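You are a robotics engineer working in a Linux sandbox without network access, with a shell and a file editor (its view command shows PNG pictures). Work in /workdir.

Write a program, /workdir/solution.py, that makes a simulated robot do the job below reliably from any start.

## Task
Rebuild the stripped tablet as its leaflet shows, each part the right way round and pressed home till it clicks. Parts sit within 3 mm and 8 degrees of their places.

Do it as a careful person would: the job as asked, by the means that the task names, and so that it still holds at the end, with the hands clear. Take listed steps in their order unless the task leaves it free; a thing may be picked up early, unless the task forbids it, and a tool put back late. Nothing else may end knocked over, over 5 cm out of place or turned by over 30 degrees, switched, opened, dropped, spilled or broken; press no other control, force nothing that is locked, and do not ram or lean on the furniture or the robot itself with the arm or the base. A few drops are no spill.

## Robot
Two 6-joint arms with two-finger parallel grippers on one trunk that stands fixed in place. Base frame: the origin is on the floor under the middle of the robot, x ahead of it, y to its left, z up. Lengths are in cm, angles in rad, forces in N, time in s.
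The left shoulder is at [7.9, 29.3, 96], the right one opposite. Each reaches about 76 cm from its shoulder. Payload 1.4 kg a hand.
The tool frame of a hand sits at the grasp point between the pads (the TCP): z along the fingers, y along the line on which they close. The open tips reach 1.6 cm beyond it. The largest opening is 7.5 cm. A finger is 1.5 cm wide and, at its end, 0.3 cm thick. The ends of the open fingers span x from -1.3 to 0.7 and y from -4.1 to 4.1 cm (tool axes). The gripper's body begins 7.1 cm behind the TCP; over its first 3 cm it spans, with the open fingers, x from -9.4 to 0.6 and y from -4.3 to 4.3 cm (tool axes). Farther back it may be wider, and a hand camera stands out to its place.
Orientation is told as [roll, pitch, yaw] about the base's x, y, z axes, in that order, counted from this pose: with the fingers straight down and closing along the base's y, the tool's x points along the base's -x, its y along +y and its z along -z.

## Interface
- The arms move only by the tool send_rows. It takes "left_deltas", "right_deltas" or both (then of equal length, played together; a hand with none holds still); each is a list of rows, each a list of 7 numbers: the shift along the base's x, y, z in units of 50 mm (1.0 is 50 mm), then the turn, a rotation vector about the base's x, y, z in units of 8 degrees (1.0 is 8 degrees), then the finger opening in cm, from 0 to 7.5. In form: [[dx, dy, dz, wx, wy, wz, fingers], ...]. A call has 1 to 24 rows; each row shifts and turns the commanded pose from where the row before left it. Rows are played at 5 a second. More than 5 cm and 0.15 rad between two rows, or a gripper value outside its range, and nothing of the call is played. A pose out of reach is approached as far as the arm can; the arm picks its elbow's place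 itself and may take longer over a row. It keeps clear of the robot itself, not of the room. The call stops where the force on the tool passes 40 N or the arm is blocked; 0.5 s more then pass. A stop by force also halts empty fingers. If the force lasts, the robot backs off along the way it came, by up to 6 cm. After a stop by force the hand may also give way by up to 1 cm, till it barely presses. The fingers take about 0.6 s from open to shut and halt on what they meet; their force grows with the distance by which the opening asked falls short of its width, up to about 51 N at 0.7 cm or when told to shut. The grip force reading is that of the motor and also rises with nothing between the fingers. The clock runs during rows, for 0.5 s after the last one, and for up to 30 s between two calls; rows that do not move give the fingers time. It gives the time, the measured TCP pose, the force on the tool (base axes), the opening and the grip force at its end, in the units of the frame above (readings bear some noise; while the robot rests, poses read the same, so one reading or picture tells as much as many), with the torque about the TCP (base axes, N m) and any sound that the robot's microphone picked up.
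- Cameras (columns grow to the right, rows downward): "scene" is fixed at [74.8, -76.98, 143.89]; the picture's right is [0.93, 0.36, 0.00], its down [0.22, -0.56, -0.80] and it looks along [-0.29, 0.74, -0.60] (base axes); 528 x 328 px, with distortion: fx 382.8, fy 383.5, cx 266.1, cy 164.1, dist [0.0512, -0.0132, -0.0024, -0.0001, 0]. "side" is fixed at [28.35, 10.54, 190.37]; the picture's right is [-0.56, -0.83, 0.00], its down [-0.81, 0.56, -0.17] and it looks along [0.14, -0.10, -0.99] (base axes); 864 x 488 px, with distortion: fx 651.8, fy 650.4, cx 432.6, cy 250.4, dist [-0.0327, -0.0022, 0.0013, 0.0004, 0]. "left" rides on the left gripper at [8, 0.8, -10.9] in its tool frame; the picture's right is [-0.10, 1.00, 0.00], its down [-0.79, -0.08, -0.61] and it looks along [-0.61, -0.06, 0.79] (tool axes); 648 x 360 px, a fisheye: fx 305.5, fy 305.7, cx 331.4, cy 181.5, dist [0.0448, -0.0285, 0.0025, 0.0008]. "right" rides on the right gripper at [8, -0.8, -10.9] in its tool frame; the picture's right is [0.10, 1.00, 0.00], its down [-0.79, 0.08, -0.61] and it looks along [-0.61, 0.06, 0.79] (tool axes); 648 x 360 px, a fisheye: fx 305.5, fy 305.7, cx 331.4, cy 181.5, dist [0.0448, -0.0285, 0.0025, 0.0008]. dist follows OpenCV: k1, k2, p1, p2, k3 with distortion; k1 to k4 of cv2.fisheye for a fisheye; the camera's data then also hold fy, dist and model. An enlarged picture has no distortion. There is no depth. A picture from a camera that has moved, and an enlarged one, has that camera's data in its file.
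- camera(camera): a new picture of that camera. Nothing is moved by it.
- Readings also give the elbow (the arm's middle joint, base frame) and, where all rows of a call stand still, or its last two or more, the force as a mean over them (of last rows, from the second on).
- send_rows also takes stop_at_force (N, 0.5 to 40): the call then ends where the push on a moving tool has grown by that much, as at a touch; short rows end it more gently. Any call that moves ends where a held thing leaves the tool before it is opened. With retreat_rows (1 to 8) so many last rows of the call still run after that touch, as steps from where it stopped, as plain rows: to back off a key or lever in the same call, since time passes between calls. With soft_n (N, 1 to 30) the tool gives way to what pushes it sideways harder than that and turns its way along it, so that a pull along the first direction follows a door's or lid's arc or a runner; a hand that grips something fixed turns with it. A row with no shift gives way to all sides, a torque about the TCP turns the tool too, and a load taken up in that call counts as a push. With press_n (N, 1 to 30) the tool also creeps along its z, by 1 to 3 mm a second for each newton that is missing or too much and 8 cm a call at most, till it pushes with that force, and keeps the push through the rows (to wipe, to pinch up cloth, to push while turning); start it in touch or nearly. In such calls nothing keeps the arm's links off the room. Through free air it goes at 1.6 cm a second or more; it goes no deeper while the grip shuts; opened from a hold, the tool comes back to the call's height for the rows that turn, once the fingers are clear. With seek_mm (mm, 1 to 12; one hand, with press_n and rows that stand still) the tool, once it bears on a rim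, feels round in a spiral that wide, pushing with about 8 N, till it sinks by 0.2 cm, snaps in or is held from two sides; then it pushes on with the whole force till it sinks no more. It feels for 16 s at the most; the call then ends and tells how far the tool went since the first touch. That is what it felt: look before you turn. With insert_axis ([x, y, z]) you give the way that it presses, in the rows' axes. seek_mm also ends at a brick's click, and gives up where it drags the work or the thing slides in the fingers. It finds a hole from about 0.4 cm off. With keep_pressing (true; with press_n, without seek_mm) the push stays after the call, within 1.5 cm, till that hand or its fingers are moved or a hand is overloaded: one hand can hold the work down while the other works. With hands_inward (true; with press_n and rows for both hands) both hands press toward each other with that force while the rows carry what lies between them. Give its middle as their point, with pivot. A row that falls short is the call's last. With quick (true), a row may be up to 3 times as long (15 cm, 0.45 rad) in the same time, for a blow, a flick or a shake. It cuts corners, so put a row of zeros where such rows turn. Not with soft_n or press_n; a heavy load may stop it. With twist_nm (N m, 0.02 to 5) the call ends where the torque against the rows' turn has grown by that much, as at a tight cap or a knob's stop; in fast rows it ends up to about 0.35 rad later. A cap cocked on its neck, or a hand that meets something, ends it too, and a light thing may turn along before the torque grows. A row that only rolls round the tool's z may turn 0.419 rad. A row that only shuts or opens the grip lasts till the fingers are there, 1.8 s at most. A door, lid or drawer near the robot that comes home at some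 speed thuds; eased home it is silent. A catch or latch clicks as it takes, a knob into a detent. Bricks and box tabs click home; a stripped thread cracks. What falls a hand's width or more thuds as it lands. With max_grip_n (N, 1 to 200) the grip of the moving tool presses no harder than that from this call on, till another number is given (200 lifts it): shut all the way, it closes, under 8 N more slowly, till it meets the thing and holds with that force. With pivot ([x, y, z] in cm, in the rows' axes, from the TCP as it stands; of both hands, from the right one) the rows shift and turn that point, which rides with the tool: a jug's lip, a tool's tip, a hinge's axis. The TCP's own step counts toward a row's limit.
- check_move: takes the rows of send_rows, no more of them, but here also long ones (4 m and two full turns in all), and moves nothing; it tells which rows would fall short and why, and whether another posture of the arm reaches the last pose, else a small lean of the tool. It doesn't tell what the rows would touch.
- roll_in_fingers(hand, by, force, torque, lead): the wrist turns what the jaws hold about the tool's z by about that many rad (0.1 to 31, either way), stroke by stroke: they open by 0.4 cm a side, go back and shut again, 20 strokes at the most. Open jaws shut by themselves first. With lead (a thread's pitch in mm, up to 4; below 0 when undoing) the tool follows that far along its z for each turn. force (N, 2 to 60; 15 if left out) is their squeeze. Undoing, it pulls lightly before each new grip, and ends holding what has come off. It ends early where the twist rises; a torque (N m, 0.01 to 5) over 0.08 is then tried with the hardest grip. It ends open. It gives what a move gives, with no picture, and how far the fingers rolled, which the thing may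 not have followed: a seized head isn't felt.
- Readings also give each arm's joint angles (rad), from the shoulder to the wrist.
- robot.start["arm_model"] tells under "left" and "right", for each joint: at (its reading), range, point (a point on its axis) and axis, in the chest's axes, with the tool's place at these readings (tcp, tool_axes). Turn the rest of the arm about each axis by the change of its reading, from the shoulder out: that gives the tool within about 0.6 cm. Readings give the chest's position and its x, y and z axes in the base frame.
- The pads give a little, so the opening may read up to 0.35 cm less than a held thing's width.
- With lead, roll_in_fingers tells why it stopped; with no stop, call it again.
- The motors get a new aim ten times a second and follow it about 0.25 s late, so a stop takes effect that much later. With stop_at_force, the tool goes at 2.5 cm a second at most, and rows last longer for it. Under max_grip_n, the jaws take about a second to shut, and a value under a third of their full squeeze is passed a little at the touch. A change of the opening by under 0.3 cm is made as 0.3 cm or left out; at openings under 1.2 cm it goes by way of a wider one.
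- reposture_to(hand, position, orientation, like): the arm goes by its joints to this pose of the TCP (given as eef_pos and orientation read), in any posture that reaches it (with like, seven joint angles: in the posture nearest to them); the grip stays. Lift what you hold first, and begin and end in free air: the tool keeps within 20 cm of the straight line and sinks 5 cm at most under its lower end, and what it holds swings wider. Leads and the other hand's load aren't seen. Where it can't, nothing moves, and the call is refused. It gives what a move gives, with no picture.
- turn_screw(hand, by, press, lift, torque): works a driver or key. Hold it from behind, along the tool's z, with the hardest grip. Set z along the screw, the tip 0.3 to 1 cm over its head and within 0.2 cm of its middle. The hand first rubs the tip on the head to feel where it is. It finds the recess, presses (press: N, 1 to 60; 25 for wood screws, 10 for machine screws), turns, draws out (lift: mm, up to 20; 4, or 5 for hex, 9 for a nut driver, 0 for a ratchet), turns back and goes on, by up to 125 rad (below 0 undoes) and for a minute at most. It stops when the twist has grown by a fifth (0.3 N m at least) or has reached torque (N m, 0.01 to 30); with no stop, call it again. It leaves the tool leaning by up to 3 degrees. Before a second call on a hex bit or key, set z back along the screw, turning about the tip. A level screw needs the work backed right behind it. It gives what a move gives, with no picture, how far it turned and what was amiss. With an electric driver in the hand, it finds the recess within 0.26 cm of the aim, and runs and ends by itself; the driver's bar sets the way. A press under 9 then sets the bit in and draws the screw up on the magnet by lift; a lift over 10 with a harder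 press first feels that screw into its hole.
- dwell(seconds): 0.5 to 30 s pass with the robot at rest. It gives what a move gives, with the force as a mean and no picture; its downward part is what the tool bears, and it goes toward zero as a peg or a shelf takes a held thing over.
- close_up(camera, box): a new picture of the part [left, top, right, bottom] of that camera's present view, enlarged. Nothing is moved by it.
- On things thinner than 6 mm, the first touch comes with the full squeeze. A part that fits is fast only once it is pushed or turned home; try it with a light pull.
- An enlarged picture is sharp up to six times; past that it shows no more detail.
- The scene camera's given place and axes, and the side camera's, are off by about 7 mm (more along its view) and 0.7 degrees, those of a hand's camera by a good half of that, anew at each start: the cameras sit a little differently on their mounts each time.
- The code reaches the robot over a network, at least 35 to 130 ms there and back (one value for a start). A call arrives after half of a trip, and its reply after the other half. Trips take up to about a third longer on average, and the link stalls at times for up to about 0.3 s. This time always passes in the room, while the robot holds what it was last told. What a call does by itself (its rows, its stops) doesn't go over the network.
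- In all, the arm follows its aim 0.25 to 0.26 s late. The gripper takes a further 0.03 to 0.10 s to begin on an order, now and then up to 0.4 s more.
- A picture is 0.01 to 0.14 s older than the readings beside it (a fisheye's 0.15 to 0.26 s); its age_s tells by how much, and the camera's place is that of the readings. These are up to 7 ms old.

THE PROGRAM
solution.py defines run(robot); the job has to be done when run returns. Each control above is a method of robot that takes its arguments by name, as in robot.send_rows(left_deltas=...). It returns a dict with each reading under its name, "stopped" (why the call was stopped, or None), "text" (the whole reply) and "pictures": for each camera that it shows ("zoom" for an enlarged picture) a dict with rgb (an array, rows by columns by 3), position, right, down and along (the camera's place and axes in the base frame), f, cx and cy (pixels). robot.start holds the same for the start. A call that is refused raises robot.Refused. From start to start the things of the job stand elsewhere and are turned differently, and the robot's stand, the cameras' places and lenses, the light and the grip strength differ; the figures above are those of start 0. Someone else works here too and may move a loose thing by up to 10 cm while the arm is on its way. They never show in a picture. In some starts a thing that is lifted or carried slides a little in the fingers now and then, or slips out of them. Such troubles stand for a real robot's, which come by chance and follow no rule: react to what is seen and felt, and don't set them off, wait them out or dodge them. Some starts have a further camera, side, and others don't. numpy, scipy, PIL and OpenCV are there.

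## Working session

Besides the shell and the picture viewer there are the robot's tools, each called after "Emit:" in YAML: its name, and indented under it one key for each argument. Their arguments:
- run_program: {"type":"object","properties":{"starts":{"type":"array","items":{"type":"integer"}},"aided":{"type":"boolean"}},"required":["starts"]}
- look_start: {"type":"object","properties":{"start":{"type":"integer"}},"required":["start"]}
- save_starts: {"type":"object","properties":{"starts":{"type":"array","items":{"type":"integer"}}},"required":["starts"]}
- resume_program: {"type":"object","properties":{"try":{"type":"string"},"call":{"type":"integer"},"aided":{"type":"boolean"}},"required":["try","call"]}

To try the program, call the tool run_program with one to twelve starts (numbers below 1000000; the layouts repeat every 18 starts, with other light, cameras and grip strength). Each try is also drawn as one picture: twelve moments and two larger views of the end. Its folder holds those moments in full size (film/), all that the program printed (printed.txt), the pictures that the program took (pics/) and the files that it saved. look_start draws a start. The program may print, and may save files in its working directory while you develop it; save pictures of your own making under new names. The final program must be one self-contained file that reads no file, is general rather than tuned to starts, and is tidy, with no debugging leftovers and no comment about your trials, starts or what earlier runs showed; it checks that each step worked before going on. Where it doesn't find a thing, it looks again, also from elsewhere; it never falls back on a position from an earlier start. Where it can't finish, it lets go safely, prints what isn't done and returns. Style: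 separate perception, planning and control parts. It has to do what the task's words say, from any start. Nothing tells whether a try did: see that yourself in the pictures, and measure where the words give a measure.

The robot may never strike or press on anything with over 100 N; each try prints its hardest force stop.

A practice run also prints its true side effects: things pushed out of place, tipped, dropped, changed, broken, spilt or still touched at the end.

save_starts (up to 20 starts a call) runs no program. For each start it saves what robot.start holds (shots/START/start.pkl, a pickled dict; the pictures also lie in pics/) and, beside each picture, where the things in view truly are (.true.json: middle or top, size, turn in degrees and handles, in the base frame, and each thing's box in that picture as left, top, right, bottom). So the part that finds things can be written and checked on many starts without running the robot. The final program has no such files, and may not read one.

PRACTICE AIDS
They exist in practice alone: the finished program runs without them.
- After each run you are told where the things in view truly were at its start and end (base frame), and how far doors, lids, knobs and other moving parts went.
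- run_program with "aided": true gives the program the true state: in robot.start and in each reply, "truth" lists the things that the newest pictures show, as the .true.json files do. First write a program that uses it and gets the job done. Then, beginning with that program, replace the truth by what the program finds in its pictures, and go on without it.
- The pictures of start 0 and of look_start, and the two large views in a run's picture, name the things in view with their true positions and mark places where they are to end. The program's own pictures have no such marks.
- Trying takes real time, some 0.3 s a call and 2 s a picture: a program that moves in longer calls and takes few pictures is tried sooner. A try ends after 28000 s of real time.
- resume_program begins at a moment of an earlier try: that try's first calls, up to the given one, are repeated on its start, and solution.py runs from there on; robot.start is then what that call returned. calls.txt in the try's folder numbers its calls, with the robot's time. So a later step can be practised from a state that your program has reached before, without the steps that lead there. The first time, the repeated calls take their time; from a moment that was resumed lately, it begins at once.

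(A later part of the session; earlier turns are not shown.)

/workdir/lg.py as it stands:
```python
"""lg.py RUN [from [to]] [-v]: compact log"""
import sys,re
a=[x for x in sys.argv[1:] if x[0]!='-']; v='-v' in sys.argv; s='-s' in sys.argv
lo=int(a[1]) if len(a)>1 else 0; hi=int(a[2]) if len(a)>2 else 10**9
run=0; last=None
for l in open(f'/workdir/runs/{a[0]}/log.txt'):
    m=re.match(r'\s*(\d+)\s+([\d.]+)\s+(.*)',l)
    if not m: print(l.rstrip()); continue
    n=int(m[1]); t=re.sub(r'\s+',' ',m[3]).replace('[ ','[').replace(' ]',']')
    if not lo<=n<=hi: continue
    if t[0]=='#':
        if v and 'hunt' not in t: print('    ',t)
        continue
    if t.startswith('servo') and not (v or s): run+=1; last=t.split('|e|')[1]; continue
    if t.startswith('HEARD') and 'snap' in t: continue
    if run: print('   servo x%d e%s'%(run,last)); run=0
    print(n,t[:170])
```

```bash
cd /workdir; cat src/25_scene.py
```

```text
def spread(model):
    """The search's pixels per cm and step of yaw that suit a model's size."""
    density = np.clip(12 / np.sqrt(model.radius), 2.0, 12.0)
    return density, 2.2 / (model.radius * density)


def misfit(model, A, B):
    """How far a model's corners lie from each other at two poses, along B's x or y at the most."""
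    return np.abs(apply(inv(B) @ A, model.corners) - model.corners)[:, :2].max()


def alike(kind, T, reference):
    """Of the poses in which a part looks as at T, the one that is turned least from a reference."""
    period = SYMMETRY.get(kind, 2 * np.pi)
    return T @ flat(0, 0, 0, period * np.round(yaw_of(inv(T) @ reference) / period))


def telling(picture, kind):
    """What a part is fitted to. The heat sink's fins would match one another, so only its outline counts."""
    return picture.stencil(COPPER) if kind == "heat sink" else picture


def attitudes(kind):
    """The ways, other than level and upright, in which a part may come to lie, as turns about its middle."""
    model, turns = MODELS[kind], [(0, np.pi, 0)]
    for angle in np.arange(0, SYMMETRY.get(kind, 2 * np.pi) - 0.001, np.pi / 2):
        axis = np.array([np.cos(angle), np.sin(angle), 0])
        narrow = np.abs(axis[1::-1]) @ model.size[:2] < 3.7
        turns += [axis * np.radians(degrees) for degrees in ((45, 90, 140) if narrow else (12,))]
    return [pose(rot=turn(spin)) @ pose(-model.middle) for spin in turns]


class Thing:
    """A model at a pose in an anchor's frame; while a hand holds it, in that hand's frame."""

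    def __init__(self, kind, anchor, local=np.eye(4), firm=True):
        self.kind, self.model = kind, MODELS[kind]
        self.anchor, self.local, self.holder = anchor, local, None
        self.grasped = None     # its pose in the hand when it was taken, or after it last slid
        self.width = None       # the fingers' opening when it was taken
        self.firm = firm        # it lies level at a known height
        self.fixed = False      # it has clicked home
        self.lost = False       # it has to be looked for, starting where it was
        self.doubts = 0         # how many pictures running have shown it the other way round
        self.shifts = 0         # how often it has been moved to make it easier to take

    @property
    def pose(self):
        return (self.holder.hand(self.anchor) if self.holder else self.anchor.pose) @ self.local

    @property
    def riding(self):
        """Whether it lies firmly on the shell or the tray that carries its anchor."""
        return self.firm and not self.holder and self.local[2, 3] > -0.1

    @property
    def toppled(self):
        return tilt_of(self.pose) > 0.6

    @property
    def top(self):
        return apply(self.pose, self.model.skin)[:, 2].max()

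    def rest(self, anchor, T, firm):
        self.anchor, self.local, self.holder = anchor, inv(anchor.pose) @ T, None
        self.firm, self.lost = firm, False


class Scene:
    """Everything found so far, kept up to date from the hands' pictures."""

    def __init__(self):
        self.things, self.bases = [], {}
        self.mat = None         # the shell's pose as it was found

    def add(self, *arguments):
        self.things.append(Thing(*arguments))
        return self.things[-1]

    def add_base(self, name, T):
        """The shell, or a tray with the parts that belong on its pedestals."""
        self.bases[name] = self.add(name, Anchor(T))
        if name == "shell":
            self.mat = T
        for kind, x, y in TRAYS.get(name, []):
            if kind != "battery":
                self.add(kind, self.bases[name].anchor, flat(x, y, PEDESTAL))

    def move_anchor(self, anchor, T, doubt):
        """The shell or a tray has been moved with what rides on it; what lies beside it stays."""
        T = levelled(T, anchor.pose[2, 3])
        for thing in self.things:
            if thing.anchor is anchor and not thing.riding and not thing.holder:
                thing.local = inv(T) @ thing.pose
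        anchor.pose = T
        anchor.jolt(doubt)

    def first(self, kind):
        return next(thing for thing in self.things if thing.kind == kind)

    def nearest_anchor(self, T):
        def distance(base):
            return np.linalg.norm(np.maximum(np.abs((inv(base.pose) @ T)[:2, 3]) - base.model.size[:2] / 2, 0))
        return min(self.bases.values(), key=distance).anchor

    def lying(self, skip=()):
        return [t for t in self.things if not t.holder and not t.lost and t not in skip]

    def off_mat(self, points, margin=0):
        return (np.abs(apply(inv(self.mat), points)[:, :2] - MAT_MIDDLE) - margin > MAT_HALF).any(1)

    def ground(self, points, skip=(), overhead=True):
        """The height of whatever is topmost at each point, with or without what juts out overhead."""
        heights = MAT_TOP - MAT_THICKNESS * self.off_mat(points)
        for thing in self.lying(skip):
            T = thing.pose
            if np.linalg.norm(points[:, :2] - T[:2, 3], axis=1).min() < thing.model.radius + 0.5:
                local = apply(inv(T), points)
                tops = points[:, 2] + thing.model.height(local) - local[:, 2]
                heights = np.maximum(heights, tops * (overhead | (local[:, 2] > -0.25) | (thing.model.level < 0)))
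        return heights

    def under(self, model, T, skip=(), margin=0.0):
        """The ground's heights over a model's footprint, widened by a margin."""
        x, y = (np.linspace(-half, half, int(half / 0.2) + 3) for half in model.size[:2] / 2 + margin)
        return self.ground(apply(T, np.stack(np.broadcast_arrays(x[:, None], y, 0), -1).reshape(-1, 3)), skip)

    def ceiling(self, points, margin):
        """The top of the tallest thing that comes within a margin of each point, as seen from above."""
        heights = np.full(len(points), MAT_TOP)
        for thing in self.lying():
            frame = inv(levelled(thing.pose))
            outline, local = apply(frame @ thing.pose, thing.model.skin)[:, :2], apply(frame, points)[:, :2]
            near = ((local > outline.min(0) - margin) & (local < outline.max(0) + margin)).all(1)
            heights[near] = np.maximum(heights[near], thing.top)
        return heights

    def clearance(self, thing, T):
        """How high over the ground a thing would be at a pose. What only touches its flanks doesn't count."""
        points = apply(T, thing.model.skin)
        inward = (apply(T, thing.model.middle) - points) * (1, 1, 0)
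        drawn = points + inward * np.minimum(1, 0.2 / (np.linalg.norm(inward, axis=1, keepdims=True) + 1e-9))
        return (points[:, 2] - self.ground(drawn, [thing], False)).min()

    def unrest(self, thing, T):
        """How far a thing's middle would sink if it tipped a little from a pose."""
        middle = pose(apply(T, thing.model.middle))
        tips = [middle @ pose(rot=turn(angle * np.array([np.cos(way), np.sin(way), 0]))) @ inv(middle) @ T
                for angle in (0.25, 0.6) for way in yaw_of(T) + np.arange(4) * np.pi / 2]
        return max(0, max(self.clearance(thing, U) for U in tips) - self.clearance(thing, T))

    def settle(self, thing, T, camera, span):
        """A pose moved along a camera's line of sight, by up to `span` in height, till the thing touches the ground."""
        rises = np.arange(-span, span, 0.1)
        gaps = np.array([self.clearance(thing, at_height(T, camera, T[2, 3] + rise)) for rise in rises])
        best = np.argmin(np.maximum(np.abs(gaps), 0.05) + 0.03 * np.abs(rises))
        return at_height(T, camera, T[2, 3] + rises[best] - np.clip(gaps[best], -0.1, 0.1))

    def balanced(self, thing, T):
        """Whether the ground bears a level thing on all sides of its middle."""
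        reach = 0.12 * thing.model.size[:2]
        under = self.ground(apply(T, np.c_[rounded(0, 0, *2 * reach), np.zeros(4)]), [thing])
        return under.min() > T[2, 3] - 0.04

    # -- looking

    def bodies(self, arm, camera, skip):
        """The known things but those to skip, in the camera's frame."""
        return [(t.model, inv(arm.mount) @ t.local if t.holder is arm else inv(camera) @ t.pose)
                for t in self.things if not t.lost and t not in skip]

    def sight(self, arm, picture, anchor, skip, reach):
        """Where a picture shows the hand to be, as (pose, covariance), by the things that ride
        on an anchor. They are searched for within `reach` if need be. None if they don't show."""
        members = [t for t in self.lying(skip) if t.anchor is anchor and t.riding]
        if not members:
            return None
        believed, doubt = arm.hand(anchor), arm.belief.doubt(arm.q, anchor)
        camera, pivot = believed @ arm.mount, flat(*believed[:3, 3])
        group = [(t.model, inv(pivot) @ t.pose) for t in members]
        held = [t for t in self.things if t.holder is arm]
        context = [(t.model, inv(arm.mount) @ t.local) for t in held]
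        riders = [(m, inv(pivot) @ camera @ T) for m, T in self.bodies(arm, camera, members + held)]

        def match(guess, sigma, slack, start=None):
            return fit(picture, group, guess, sigma, context, slack, start, riders)

        def guesses():
            yield inv(camera) @ pivot
            yaws = yaw_of(anchor.pose) + np.linspace(-0.32, 0.32, 9)
            for rise in (0, 1.2, -1.2, 2.4, -2.4)[:(reach > 0) * (5 if doubt[2] > 0.4 else 1)]:
                centre = anchor.pose[:3, 3] + (0, 0, rise)
                for _, T in search(picture, camera, [(t.model, t.local) for t in members], centre, reach, yaws, 3, count=2):
                    yield inv(camera) @ T @ inv(anchor.pose) @ pivot

        best = match(inv(camera) @ pivot, 2 * doubt, 0.1 if doubt[:3].max() < 0.15 else 0.5)
        if best.score < 0.8 and doubt[:3].max() < 0.15:
            best = max(best, match(inv(camera) @ pivot, 2 * doubt, 0.5), key=lambda r: r.score)
        if best.score < 0.75 and (best.count > 200 * best.score or doubt[0] > 0.8):
            loose = np.maximum(3 * doubt, (2, 2, 0.3, 0.015, 0.015, 0.1))
            for guess in guesses():
                result = match(guess, loose, 0.3, match(guess, loose, 1.4).pose)
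                if result.score > max(0.55, best.score + 0.08) and result.count > max(250, best.count):
                    best = result
                if best.score > 0.62:
                    break
        TRACE("sight", arm, picture, [(m, best.pose @ P) for m, P in group], context + [(m, best.pose @ P) for m, P in riders], best)  # DEV
        if best.score < 0.55 or best.count < 100 or best.score * best.count < 95:
            return None
        return pivot @ inv(best.pose) @ inv(arm.mount), 4 * best.covariance + np.diag(np.repeat([0.005, 0.0005], 3) ** 2)

    def measure(self, arm, picture, thing, expected, sigma, slack):
        """Fit a thing that is expected at a pose in its anchor's frame, or in the hand that
        holds it. The result's pose is in that same frame."""
        camera = arm.camera(thing.anchor)
        frame = inv(arm.mount) if thing.holder is arm else inv(camera) @ thing.anchor.pose
        context = self.bodies(arm, camera, [thing])
        pivot = expected if thing.holder else levelled(expected)
        result = fit(telling(picture, thing.kind), [(thing.model, inv(pivot) @ expected)], frame @ pivot, sigma, context, slack)
        T = result.pose @ inv(pivot) @ expected
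        TRACE("measure " + thing.kind, arm, picture, [(thing.model, T)], context, result)  # DEV
        quality = result.score * min(1.0, result.count / 25, 4 * likeness(picture, thing.model, T))
        return result._replace(pose=alike(thing.kind, inv(frame) @ T, expected), score=quality)

    def track(self, arm, picture, thing, grounded):
        """Fit a lying thing near where it was. `grounded` tells that the picture also shows where
        the ground is. Returns the fit's quality, its pose in the anchor's frame and whether it is firm."""
        def attempt(local, firm, height, tilt, reaches=((0.35, 0.1), (1.2, 0.3))):
            best = None
            for slack, spin in reaches:
                result = self.measure(arm, picture, thing, local, (slack, slack, height, tilt, tilt, spin), slack)
                best = result if best is None or result.score > best.score else best
                if best.score > 0.7:
                    break
            return best.score, levelled(best.pose, local[2, 3]) if firm else best.pose, firm

        if grounded and thing.firm:
            return attempt(thing.local, True, 0.03, 0.006)
        score, local, _ = attempt(thing.local, False, 0.3, 0.06)
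        if not grounded or thing.kind == "cover":
            return score, local, thing.firm
        frame, camera = thing.anchor.pose, arm.camera(thing.anchor)
        resting = inv(frame) @ self.settle(thing, frame @ local, camera, 0.8)
        options = [(0, (score, local, False)), (0.06, attempt(resting, False, 0.05, 0.06, [(0.2, 0.1)]))]
        if tilt_of(local) < 0.3:
            T = self.settle(thing, frame @ levelled(local), camera, 0.8)
            if self.balanced(thing, T):
                options.append((0.1, attempt(inv(frame) @ T, True, 0.03, 0.006, [(0.3, 0.1)])))
        return max(options, key=lambda option: option[0] + option[1][0])[1]

    def hunt(self, picture, camera, thing, centre, reach, toppled=True):
        """Where a lost thing may be within reach of a place, the likeliest first, as (quality, pose).
        If it doesn't show level, it is looked for leaning and in the ways in which it may have toppled."""
        model, period = thing.model, SYMMETRY.get(thing.kind, 2 * np.pi)
        density, stride = spread(model)
        known = outlines(picture, [(t.model, inv(camera) @ t.pose) for t in self.lying()])
        shapes = telling(picture, thing.kind)

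        def roughs(attitude, period, count):
            yaws = np.linspace(0, period, int(period / stride) + 1, endpoint=False)
            middle = np.r_[centre[:2], MAT_TOP + 0.8]
            return [(score, T @ attitude) for score, T in
                    search(picture, camera, [(model, attitude)], middle, reach, yaws, density, count, False, known)]

        def judge(rough, tilt, flips):
            guess = inv(camera) @ self.settle(thing, rough, camera, 1.6)
            about = pose(apply(guess, model.middle), camera[:3, :3].T)
            fits = [(fit(shapes, [(model, P)], about, (1, 1, 0.2, tilt, tilt, 0.2), slack=2 / density), P)
                    for P in (inv(about) @ guess @ flat(0, 0, 0, flip) for flip in flips)]
            result, P = max(fits, key=lambda item: item[0].evidence)
            seen = result.pose @ P
            uv = picture.project(apply(seen, model.points[~model.lower])).astype(int)
            shown = picture.shows(uv)
            novelty = 1 - known[tuple(uv[shown].T[::-1])].sum() / len(uv)
            T = camera @ seen
            quality = result.score ** (1 + (facing(model, seen)[0] is not model)) * likeness(picture, model, seen) ** 0.3
            quality *= 1 - min(0.5, 2 * clutter(picture, model, seen))
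            quality *= np.prod(np.minimum(1, (result.count / 40, 0.55 + novelty, 1.5 * shown.mean())))
            TRACE("hunt %s q=%.2f" % (thing.kind, quality), None, picture, [(model, seen)], [], result) if quality > 0.2 else 0  # DEV
            if any(apart(t.pose, T) < max(1.2, 0.6 * model.radius) and t.kind == thing.kind for t in self.lying()) or self.off_mat(T[None, :3, 3], 7):
                quality = 0.0
            weight = result.evidence ** 0.3 * (1 + 0.1 * (T[:3, 2] @ thing.pose[:3, 2] > 0.85))
            if toppled and quality > 0.4:
                weight *= 1 - min(0.25, self.unrest(thing, self.settle(thing, T, camera, 0.5)))
            return quality, weight, alike(thing.kind, T, thing.pose)

        flips = (0, np.pi)[:1 + (period > 4)]
        found = [judge(T, 0.07, flips) for _, T in roughs(pose(-model.middle), period, 8)]
        if thing.kind != "cover" and all(quality < 0.8 for quality, _, _ in found):
            others = [item for attitude in attitudes(thing.kind) if toppled or tilt_of(attitude) < 0.6
                      for item in roughs(attitude, 2 * np.pi, 3)]
            found += [judge(T, 0.2, flips) for _, T in sorted(others, key=lambda item: -item[0])[:16 if toppled else 6]]
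        found.sort(key=lambda item: -item[0] * item[1])
        return [(quality, T) for quality, _, T in found if quality > 0.4]
```

```bash
cd /workdir; python lg.py 036_start95 289 520 -v | cut -c1-220 | grep -v sight | head -90; cat show.py; ls runs/036_start95 | head -30
```

```text
289 STOPPED send_rows stopped in row 2 (right hand): the held thing left the tool; the commanded pose is now the measured one
291 SETBACK stopped in row 2 (right hand): the held thing left the tool; the commanded pose is now the measured one
293 SETBACK the small can is not in the fingers
369 found small can 0.91 [69.089 -7.025 74.896] yaw -97 tilt 137
369 slide small can right spot [-0. -0. 0.29] shift [-2.605 -14.772 0.] pitch 40
     #115 measure small can 0.20 26
     #115 measure small can 0.22 22
373 SETBACK the small can is not where it was
379 found small can 0.90 [68.504 -16.597 74.898] yaw -89 tilt 138
379 slide small can right spot [-0. -0. 0.29] shift [-3.447 -2.893 0.] pitch 34
     #118 measure small can 0.19 24
     #118 measure small can 0.45 57
383 SETBACK the small can is not where it was
389 found small can 0.88 [68.637 -17.916 74.906] yaw -93 tilt 139
389 slide small can right spot [-0. -0. 0.29] shift [-3.75 -6.495 0.] pitch 34
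     #121 measure small can 0.93 84
     #122 measure small can 0.51 42
     #122 measure small can 0.00 0
395 servo [-0.043 0.604 0.003 -0.023 0.002] z -0.33 |e| 1.7
     #123 measure small can 0.55 66
     #123 measure small can 0.53 65
397 servo [0.054 0.007 -0.014 -0.004 -0.006] z -0.01 |e| 0.2
401 went [-5.067 -5.467 -1.388] hand turned [0.017 0.049 0.029] lag [-0.039 -0.003 0.041 0.073 0.053 -0.034]
402 went [-5.057 -6.071 -1.378] hand turned [0.007 0.049 0.022] lag [-0.043 -0.016 0.031 0.05 0.072 -0.023]
403 went [-4.855 -7.966 -1.292] hand turned [-0.03 0.046 -0.019] lag [-0.027 -0.026 0.018 0.026 0.046 -0.011]
     #124 measure small can 0.00 0
     #124 measure small can 0.28 37
     #124 measure small can 0.29 39
408 SETBACK the small can is not where it was
414 found small can 0.95 [68.553 -19.382 74.897] yaw -86 tilt 141
414 slide small can right spot [-0. -0. 0.29] shift [-2.819 -1.026 0.] pitch 34
     #127 measure small can 0.19 24
     #127 measure small can 0.17 22
418 SETBACK the small can is not where it was
424 found small can 0.87 [68.611 -16.658 74.907] yaw -93 tilt 140
424 slide small can right spot [-0. -0. 0.29] shift [-3.447 -2.893 0.] pitch 40
     #130 measure small can 0.59 50
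     #130 measure small can 0.25 32
     #131 measure small can 0.52 64
     #131 measure small can 0.78 75
430 servo [-0.433 0.333 0.007 -0.012 0.001] z 0.19 |e| 1.6
     #132 measure small can 0.78 73
432 servo [-0.174 0.259 -0.013 -0.017 -0.017] z 0.30 |e| 0.9
436 went [-4.506 -2.713 -1.384] hand turned [-0.007 0.039 0.021] lag [-0.025 -0.004 0.047 0.091 0.032 -0.028]
437 went [-4.621 -2.877 -1.346] hand turned [-0.009 0.038 0.018] lag [-0.027 -0.015 0.031 0.077 0.037 -0.011]
438 went [-4.588 -2.928 -1.294] hand turned [-0.008 0.038 0.013] lag [-0.027 -0.025 0.016 0.062 0.042 0.001]
     #133 measure small can 0.02 2
     #133 measure small can 0.55 53
     #133 measure small can 0.00 0
     #133 measure small can 0.00 0
444 SETBACK the small can is not where it was
444 righting right cost 2.1 tilt 144 -> 66 hand tilt 38 -> 40 w 2.2 at [30.996 -10.269 75.099]
     #134 measure small can 0.96 95
     #134 measure small can 0.67 56
     #134 measure small can 0.67 56
     #135 measure small can 0.00 0
     #135 measure small can 0.00 0
     #135 measure small can 0.00 0
450 SETBACK the small can is not where it was
456 found small can 0.87 [68.828 -19.171 74.775] yaw -180 tilt 141
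456 slide small can right spot [-0. -0. 0.29] shift [-3.75 -6.495 0.] pitch 40
     #138 measure small can 0.23 20
     #138 measure small can 0.56 65
     #139 measure small can 0.57 69
     #139 measure small can 0.68 78
462 servo [-0.342 0.201 0. -0.013 0.006] z -0.09 |e| 1.1
466 went [-4.618 -5.678 -1.279] hand turned [0.007 0.033 0.027] lag [-0.039 -0.012 0.05 0.079 0.058 -0.034]
467 went [-4.623 -6.673 -1.217] hand turned [-0.007 0.026 0.009] lag [-0.036 -0.023 0.033 0.08 0.059 -0.02]
468 went [-4.622 -7.208 -1.123] hand turned [-0.015 0.029 -0.004] lag [-0.027 -0.03 0.016 0.073 0.049 -0.006]
     #140 measure small can 0.02 2
     #140 measure small can 0.35 50
473 SETBACK the small can is not where it was
485 found small can 0.88 [68.726 -18.242 74.91] yaw -95 tilt 139
485 slide small can right spot [-0. -0. 0.29] shift [-3.75 -6.495 0.] pitch 40
     #145 measure small can 0.79 80
     #146 measure small can 0.58 64
     #146 measure small can 0.69 59
491 servo [-0.751 -0.303 0.004 -0.004 -0.001] z 0.40 |e| 2.3
     #147 measure small can 0.66 73
     #147 measure small can 0.74 67
493 servo [-0.684 -0.144 0.035 0.008 0.027] z 0.50 |e| 2.0
     #148 measure small can 0.68 63
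     #148 measure small can 0.69 61
496 servo [-0.707 -0.119 0.034 0.007 0.026] z 0.16 |e| 2.1
     #149 measure small can 0.73 33
498 servo [0.267 -0.137 0.006 -0.003 0.003] z -0.46 |e| 0.9
502 went [-4.526 -4.834 -1.313] hand turned [0.035 0.033 0.048] lag [-0.043 -0.008 0.044 0.098 0.055 0.003]
503 went [-4.597 -6.629 -1.137] hand turned [0.005 0.033 0.004] lag [-0.038 -0.018 0.033 0.087 0.067 0.004]
504 went [-4.865 -7.604 -1.036] hand turned [-0.02 0.044 -0.021] lag [-0.027 -0.024 0.023 0.058 0.049 0.006]
     #150 measure small can 0.27 23
from vt import *
import sys
def loadtr(run,n):
    fh=open(f'{run}/tr/{n:04d}.pkl','rb'); d=pickle.load(fh); fits=[]
    while True:
        try: fits.append(pickle.load(fh))
        except EOFError: break
    T=d['told']; p=Picture(dict(rgb=cv2.imdecode(d['jpg'],1),f=d['f'][0],fy=d['f'][1],cx=d['c'][0],cy=d['c'][1],model=d['lens'],dist=d['dist'],position=T[:3,3],right=T[:3,0],down=T[:3,1],along=T[:3,2]))
    if d['mount'] is not None: hide_hand(p,d['mount'],d['width'])
    return p,d,fits
B=lambda g:[(MODELS[k],T) for k,T in g]
def draw(run,n,crop=None,up=1,plain=False):
    p,d,fits=loadtr(run,n); im=cv2.resize(p.rgb.astype(np.uint8),None,fx=up,fy=up,interpolation=cv2.INTER_CUBIC)
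    for tag,g,c,s in ([] if plain else fits):
        e=find_edges(p,B(g),B(c),1,4) if g else None
        if e is None: continue
        uv=p.project(e.points); hit=((abs(e.places-(uv*e.normals).sum(1)[:,None])<1.5)&(e.strength>0)).any(1)
        for (u,v),h in zip(((uv+.5)*up-.5).round().astype(int),hit): im[v:v+2-h,u:u+2-h]=((0,255,0) if tag=='sight' else (0,255,255)) if h else (255,0,255)
    if crop: im=im[crop[1]*up:crop[3]*up,crop[0]*up:crop[2]*up].copy()
    cv2.putText(im,f'#{n}',(3,14),0,.5,(255,255,0)); return im
if __name__=='__main__':
    run='runs/'+sys.argv[1]; mode=sys.argv[2]
    crop,up,cols,w={'f':(None,1,3,500),'F':(None,1,3,None),'c':((214,310,454,550),2,4,None),'m':((164,260,504,600),1,5,None)}[mode[0]]
    ims=[draw(run,int(n),crop,up,mode.endswith('p')) for n in sys.argv[3:]]
    mont(ims,min(cols,len(ims)),'v/a.png',w)
arm.pkl
calls.txt
ck
core_used.txt
film
film.png
log.txt
pics
printed.txt
solution.py
tr
```

```bash
cd /workdir; python show.py 036_start95 cp 86 88 89 90 91 114 115 117; cp v/a.png v/b.png; python show.py 036_start95 f 114 115 117 118 121 122; grep -n "" runs/036_start95/printed.txt | head -40
```

```text
1:Not done (the small can is not where it was): small can, heat sink, ribbon, modem, selfie camera, rear camera, motor, headphone socket, antenna, antenna, speaker, speaker, battery, battery, cover.
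2:calls 829 pics 250 clock 1561 real 2169 cpu 494
```

View /workdir/v/b.png

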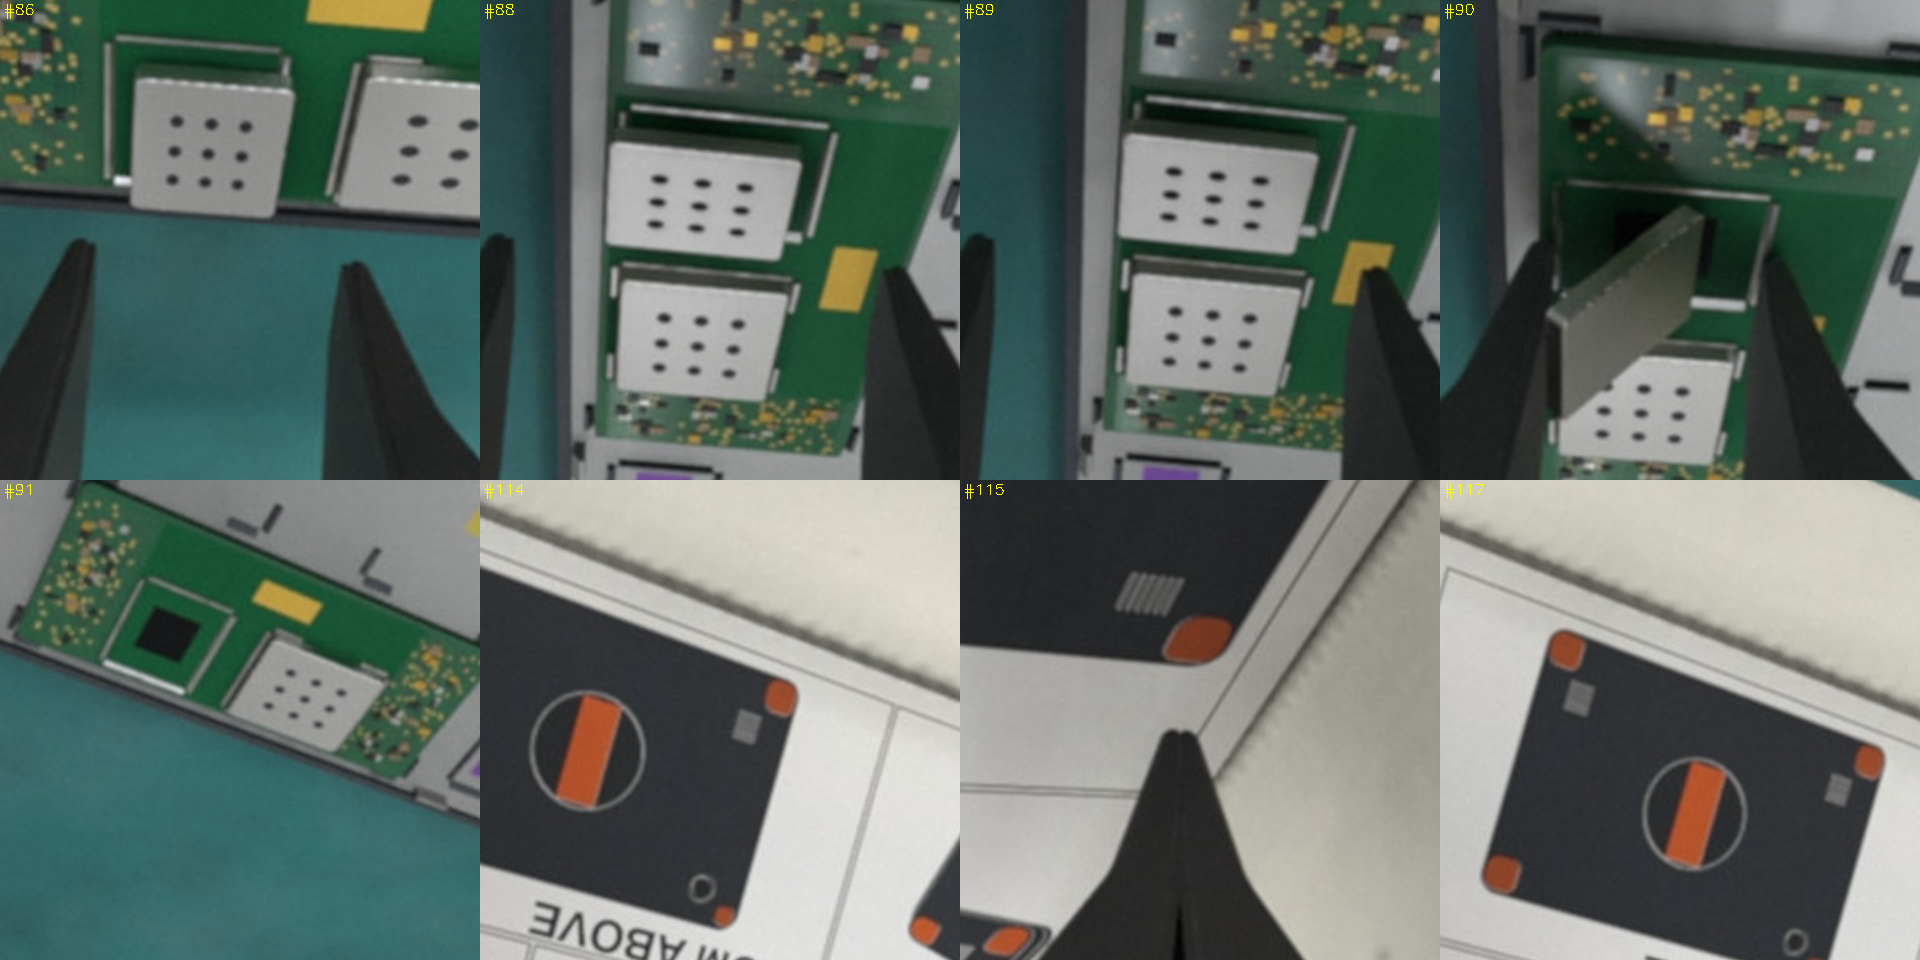

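View /workdir/v/a.png

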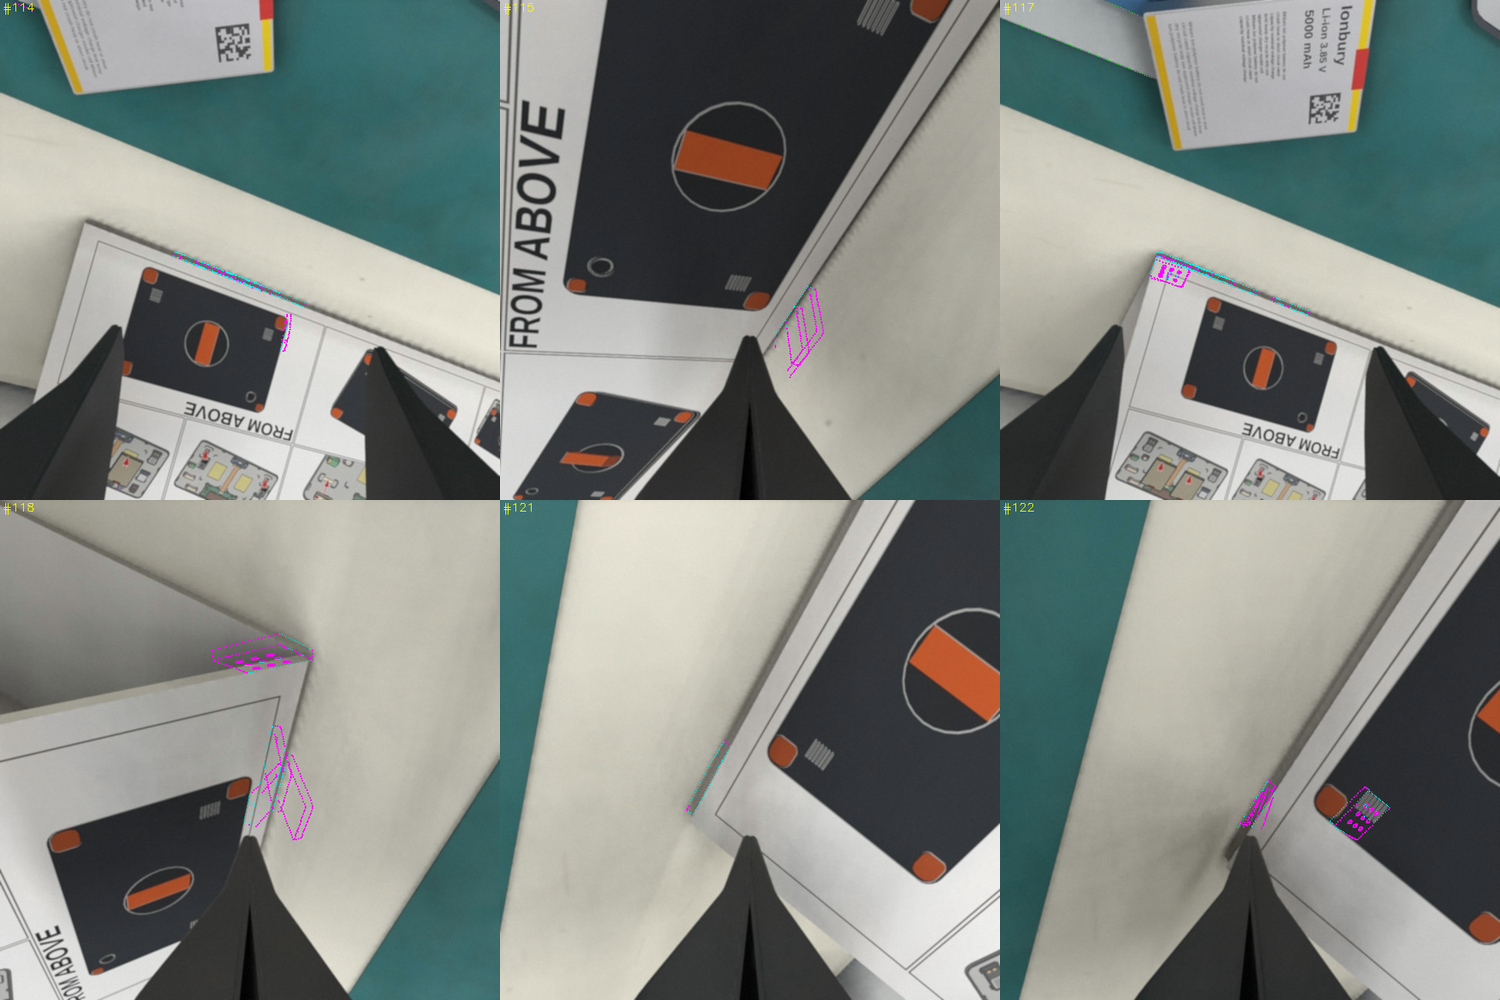

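```bash
cd /workdir; python show.py 036_start95 f 91 92 93 94 95 96 97 98 99; grep -c . runs/036_start95/log.txt; grep -n "hunt" runs/036_start95/log.txt | head -30; cat t36.py
```

```text
1467
6:  14    7.2         #5 hunt battery q=0.21 0.42 61
7:  16    7.2         #6 hunt battery q=0.78 0.92 133
8:  16    7.2         #6 hunt battery q=0.78 0.92 132
9:  16    7.2         #6 hunt battery q=0.78 0.91 130
10:  16    7.2         #6 hunt battery q=0.71 0.85 124
11:  16    7.2         #6 hunt battery q=0.60 0.82 122
12:  16    7.2         #6 hunt battery q=0.71 0.83 115
13:  16    7.2         #6 hunt battery q=0.68 0.80 116
14:  16    7.2         #6 hunt battery q=0.78 0.92 132
15:  17    7.2         #7 hunt battery q=0.21 0.45 45
16:  18    7.2         #8 hunt battery q=0.70 0.90 104
17:  18    7.2         #8 hunt battery q=0.69 0.89 103
18:  18    7.2         #8 hunt battery q=0.21 0.45 52
19:  18    7.2         #8 hunt battery q=0.24 0.50 57
20:  18    7.2         #8 hunt battery q=0.65 0.85 93
21:  18    7.2         #8 hunt battery q=0.72 0.92 105
22:  18    7.2         #8 hunt battery q=0.70 0.90 103
23:  18    7.2         #8 hunt battery q=0.72 0.91 103
24:  18    7.2         #8 hunt battery q=0.69 0.87 102
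25:  18    7.2         #8 hunt battery q=0.70 0.89 101
26:  19    7.2         #9 hunt battery q=0.63 0.84 83
27:  19    7.2         #9 hunt battery q=0.62 0.84 84
28:  19    7.2         #9 hunt battery q=0.64 0.85 86
29:  19    7.2         #9 hunt battery q=0.65 0.86 86
30:  19    7.2         #9 hunt battery q=0.63 0.84 83
31:  19    7.2         #9 hunt battery q=0.36 0.66 61
32:  19    7.2         #9 hunt battery q=0.38 0.75 74
33:  19    7.2         #9 hunt battery q=0.63 0.84 83
39:  46  100.2         #12 hunt battery q=0.84 0.89 278
40:  46  100.2         #12 hunt battery q=0.85 0.89 278
"""t36.py RUN... [-p pic,pic] [-v]: replay the hunts that ended in 'found' against the truth"""
import dev,core,time,re,sys,multiprocessing as mp
from dev import *
from show import loadtr
class S: pass
SPY[0]=S(); cv2.setNumThreads(1)
def cases(run):
    ck=last=None; out=[]; pics=[]
    for l in open(run+'/log.txt'):
        m=re.match(r'\s*(\d+)\s+[\d.]+\s+(.*)',l)
        if not m: continue
        x=m[2]
        if x.startswith('CHECKPOINT') and 'lost' in x: ck=int(x.split()[1]); pics=[]
        if x.startswith('#') and 'hunt' in x: pics.append(int(x.split()[0][1:]))
        if x.startswith('FIND True'):
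            P=np.array(re.search(r'\[(.*?)\]',x)[1].split(),float); tr=[(np.hypot(*(np.array(eval('['+a+']'))-P)[:2]),int(t)) for a,t in re.findall(r'\[([^\[\]]*?,.*?)\] yaw \S+ tilt (\d+)',x)]
            tr=[t for t in sorted(tr) if t[0]<3.5]
            out.append((run,ck,pics[-1],P,tr[0][1] if tr else None))
    return out
def one(c):
    run,ck,k,P,tilt=c
    J,n,N0=U(open(f'{run}/ck/{ck}.pkl','rb')).load(); p,d,fits=loadtr(run,k); sg=[f for f in fits if f[0]=='sight']
    kind=[f for f in fits if f[0].startswith('hunt')][0][1][0][0]; th=[t for t in J.scene.things if t.lost and t.kind==kind][0]
    if not d['side']: return None
    arm=next(a for a in J.arms if a.side==d['side']); sg=[f for f in sg if f[3]>.55]
    cam=J.scene.bases[sg[-1][1][0][0]].pose@inv(sg[-1][1][0][1]) if sg else arm.belief.hand(d['q'],J.scene.nearest_anchor(pose(P)))@arm.mount
    t0=time.time(); f=J.scene.hunt(p,cam,th,P,5.); dt=time.time()-t0
    got=(f[0][0],np.degrees(tilt_of(f[0][1])),np.hypot(*(apply(f[0][1],th.model.middle)-P)[:2])) if f else (0,0,0)
    ok=got[0]<.58 if tilt is None else got[0]>=.58 and abs(got[1]-tilt)<20 and got[2]<1.5
    return ok,'%s %s:%d %s true %s -> q %.2f tilt %.0f off %.1f %.0fs | '%('ok ' if ok else 'BAD',run[-2:],k,kind[:8],tilt,*got,dt)+' '.join('%.2f/%.0f'%(q,np.degrees(tilt_of(T))) for q,T in f[1:5]),got[0],tilt
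if __name__=='__main__':
    a=sys.argv[1:]; only=set(map(int,a[a.index('-p')+1].split(','))) if '-p' in a else None
    C=[c for r in a if 'start' in r for c in cases('runs/'+r) if not only or c[2] in only]
    R=[r for r in (mp.Pool(2).map(one,C,1) if len(C)>1 else map(one,C)) if r]
    for ok,t,q,tilt in R:
        if not ok or '-v' in a or (q<.72 if tilt is not None else q>.5): print(t)
    print(sum(r[0] for r in R),'of',len(R))
```

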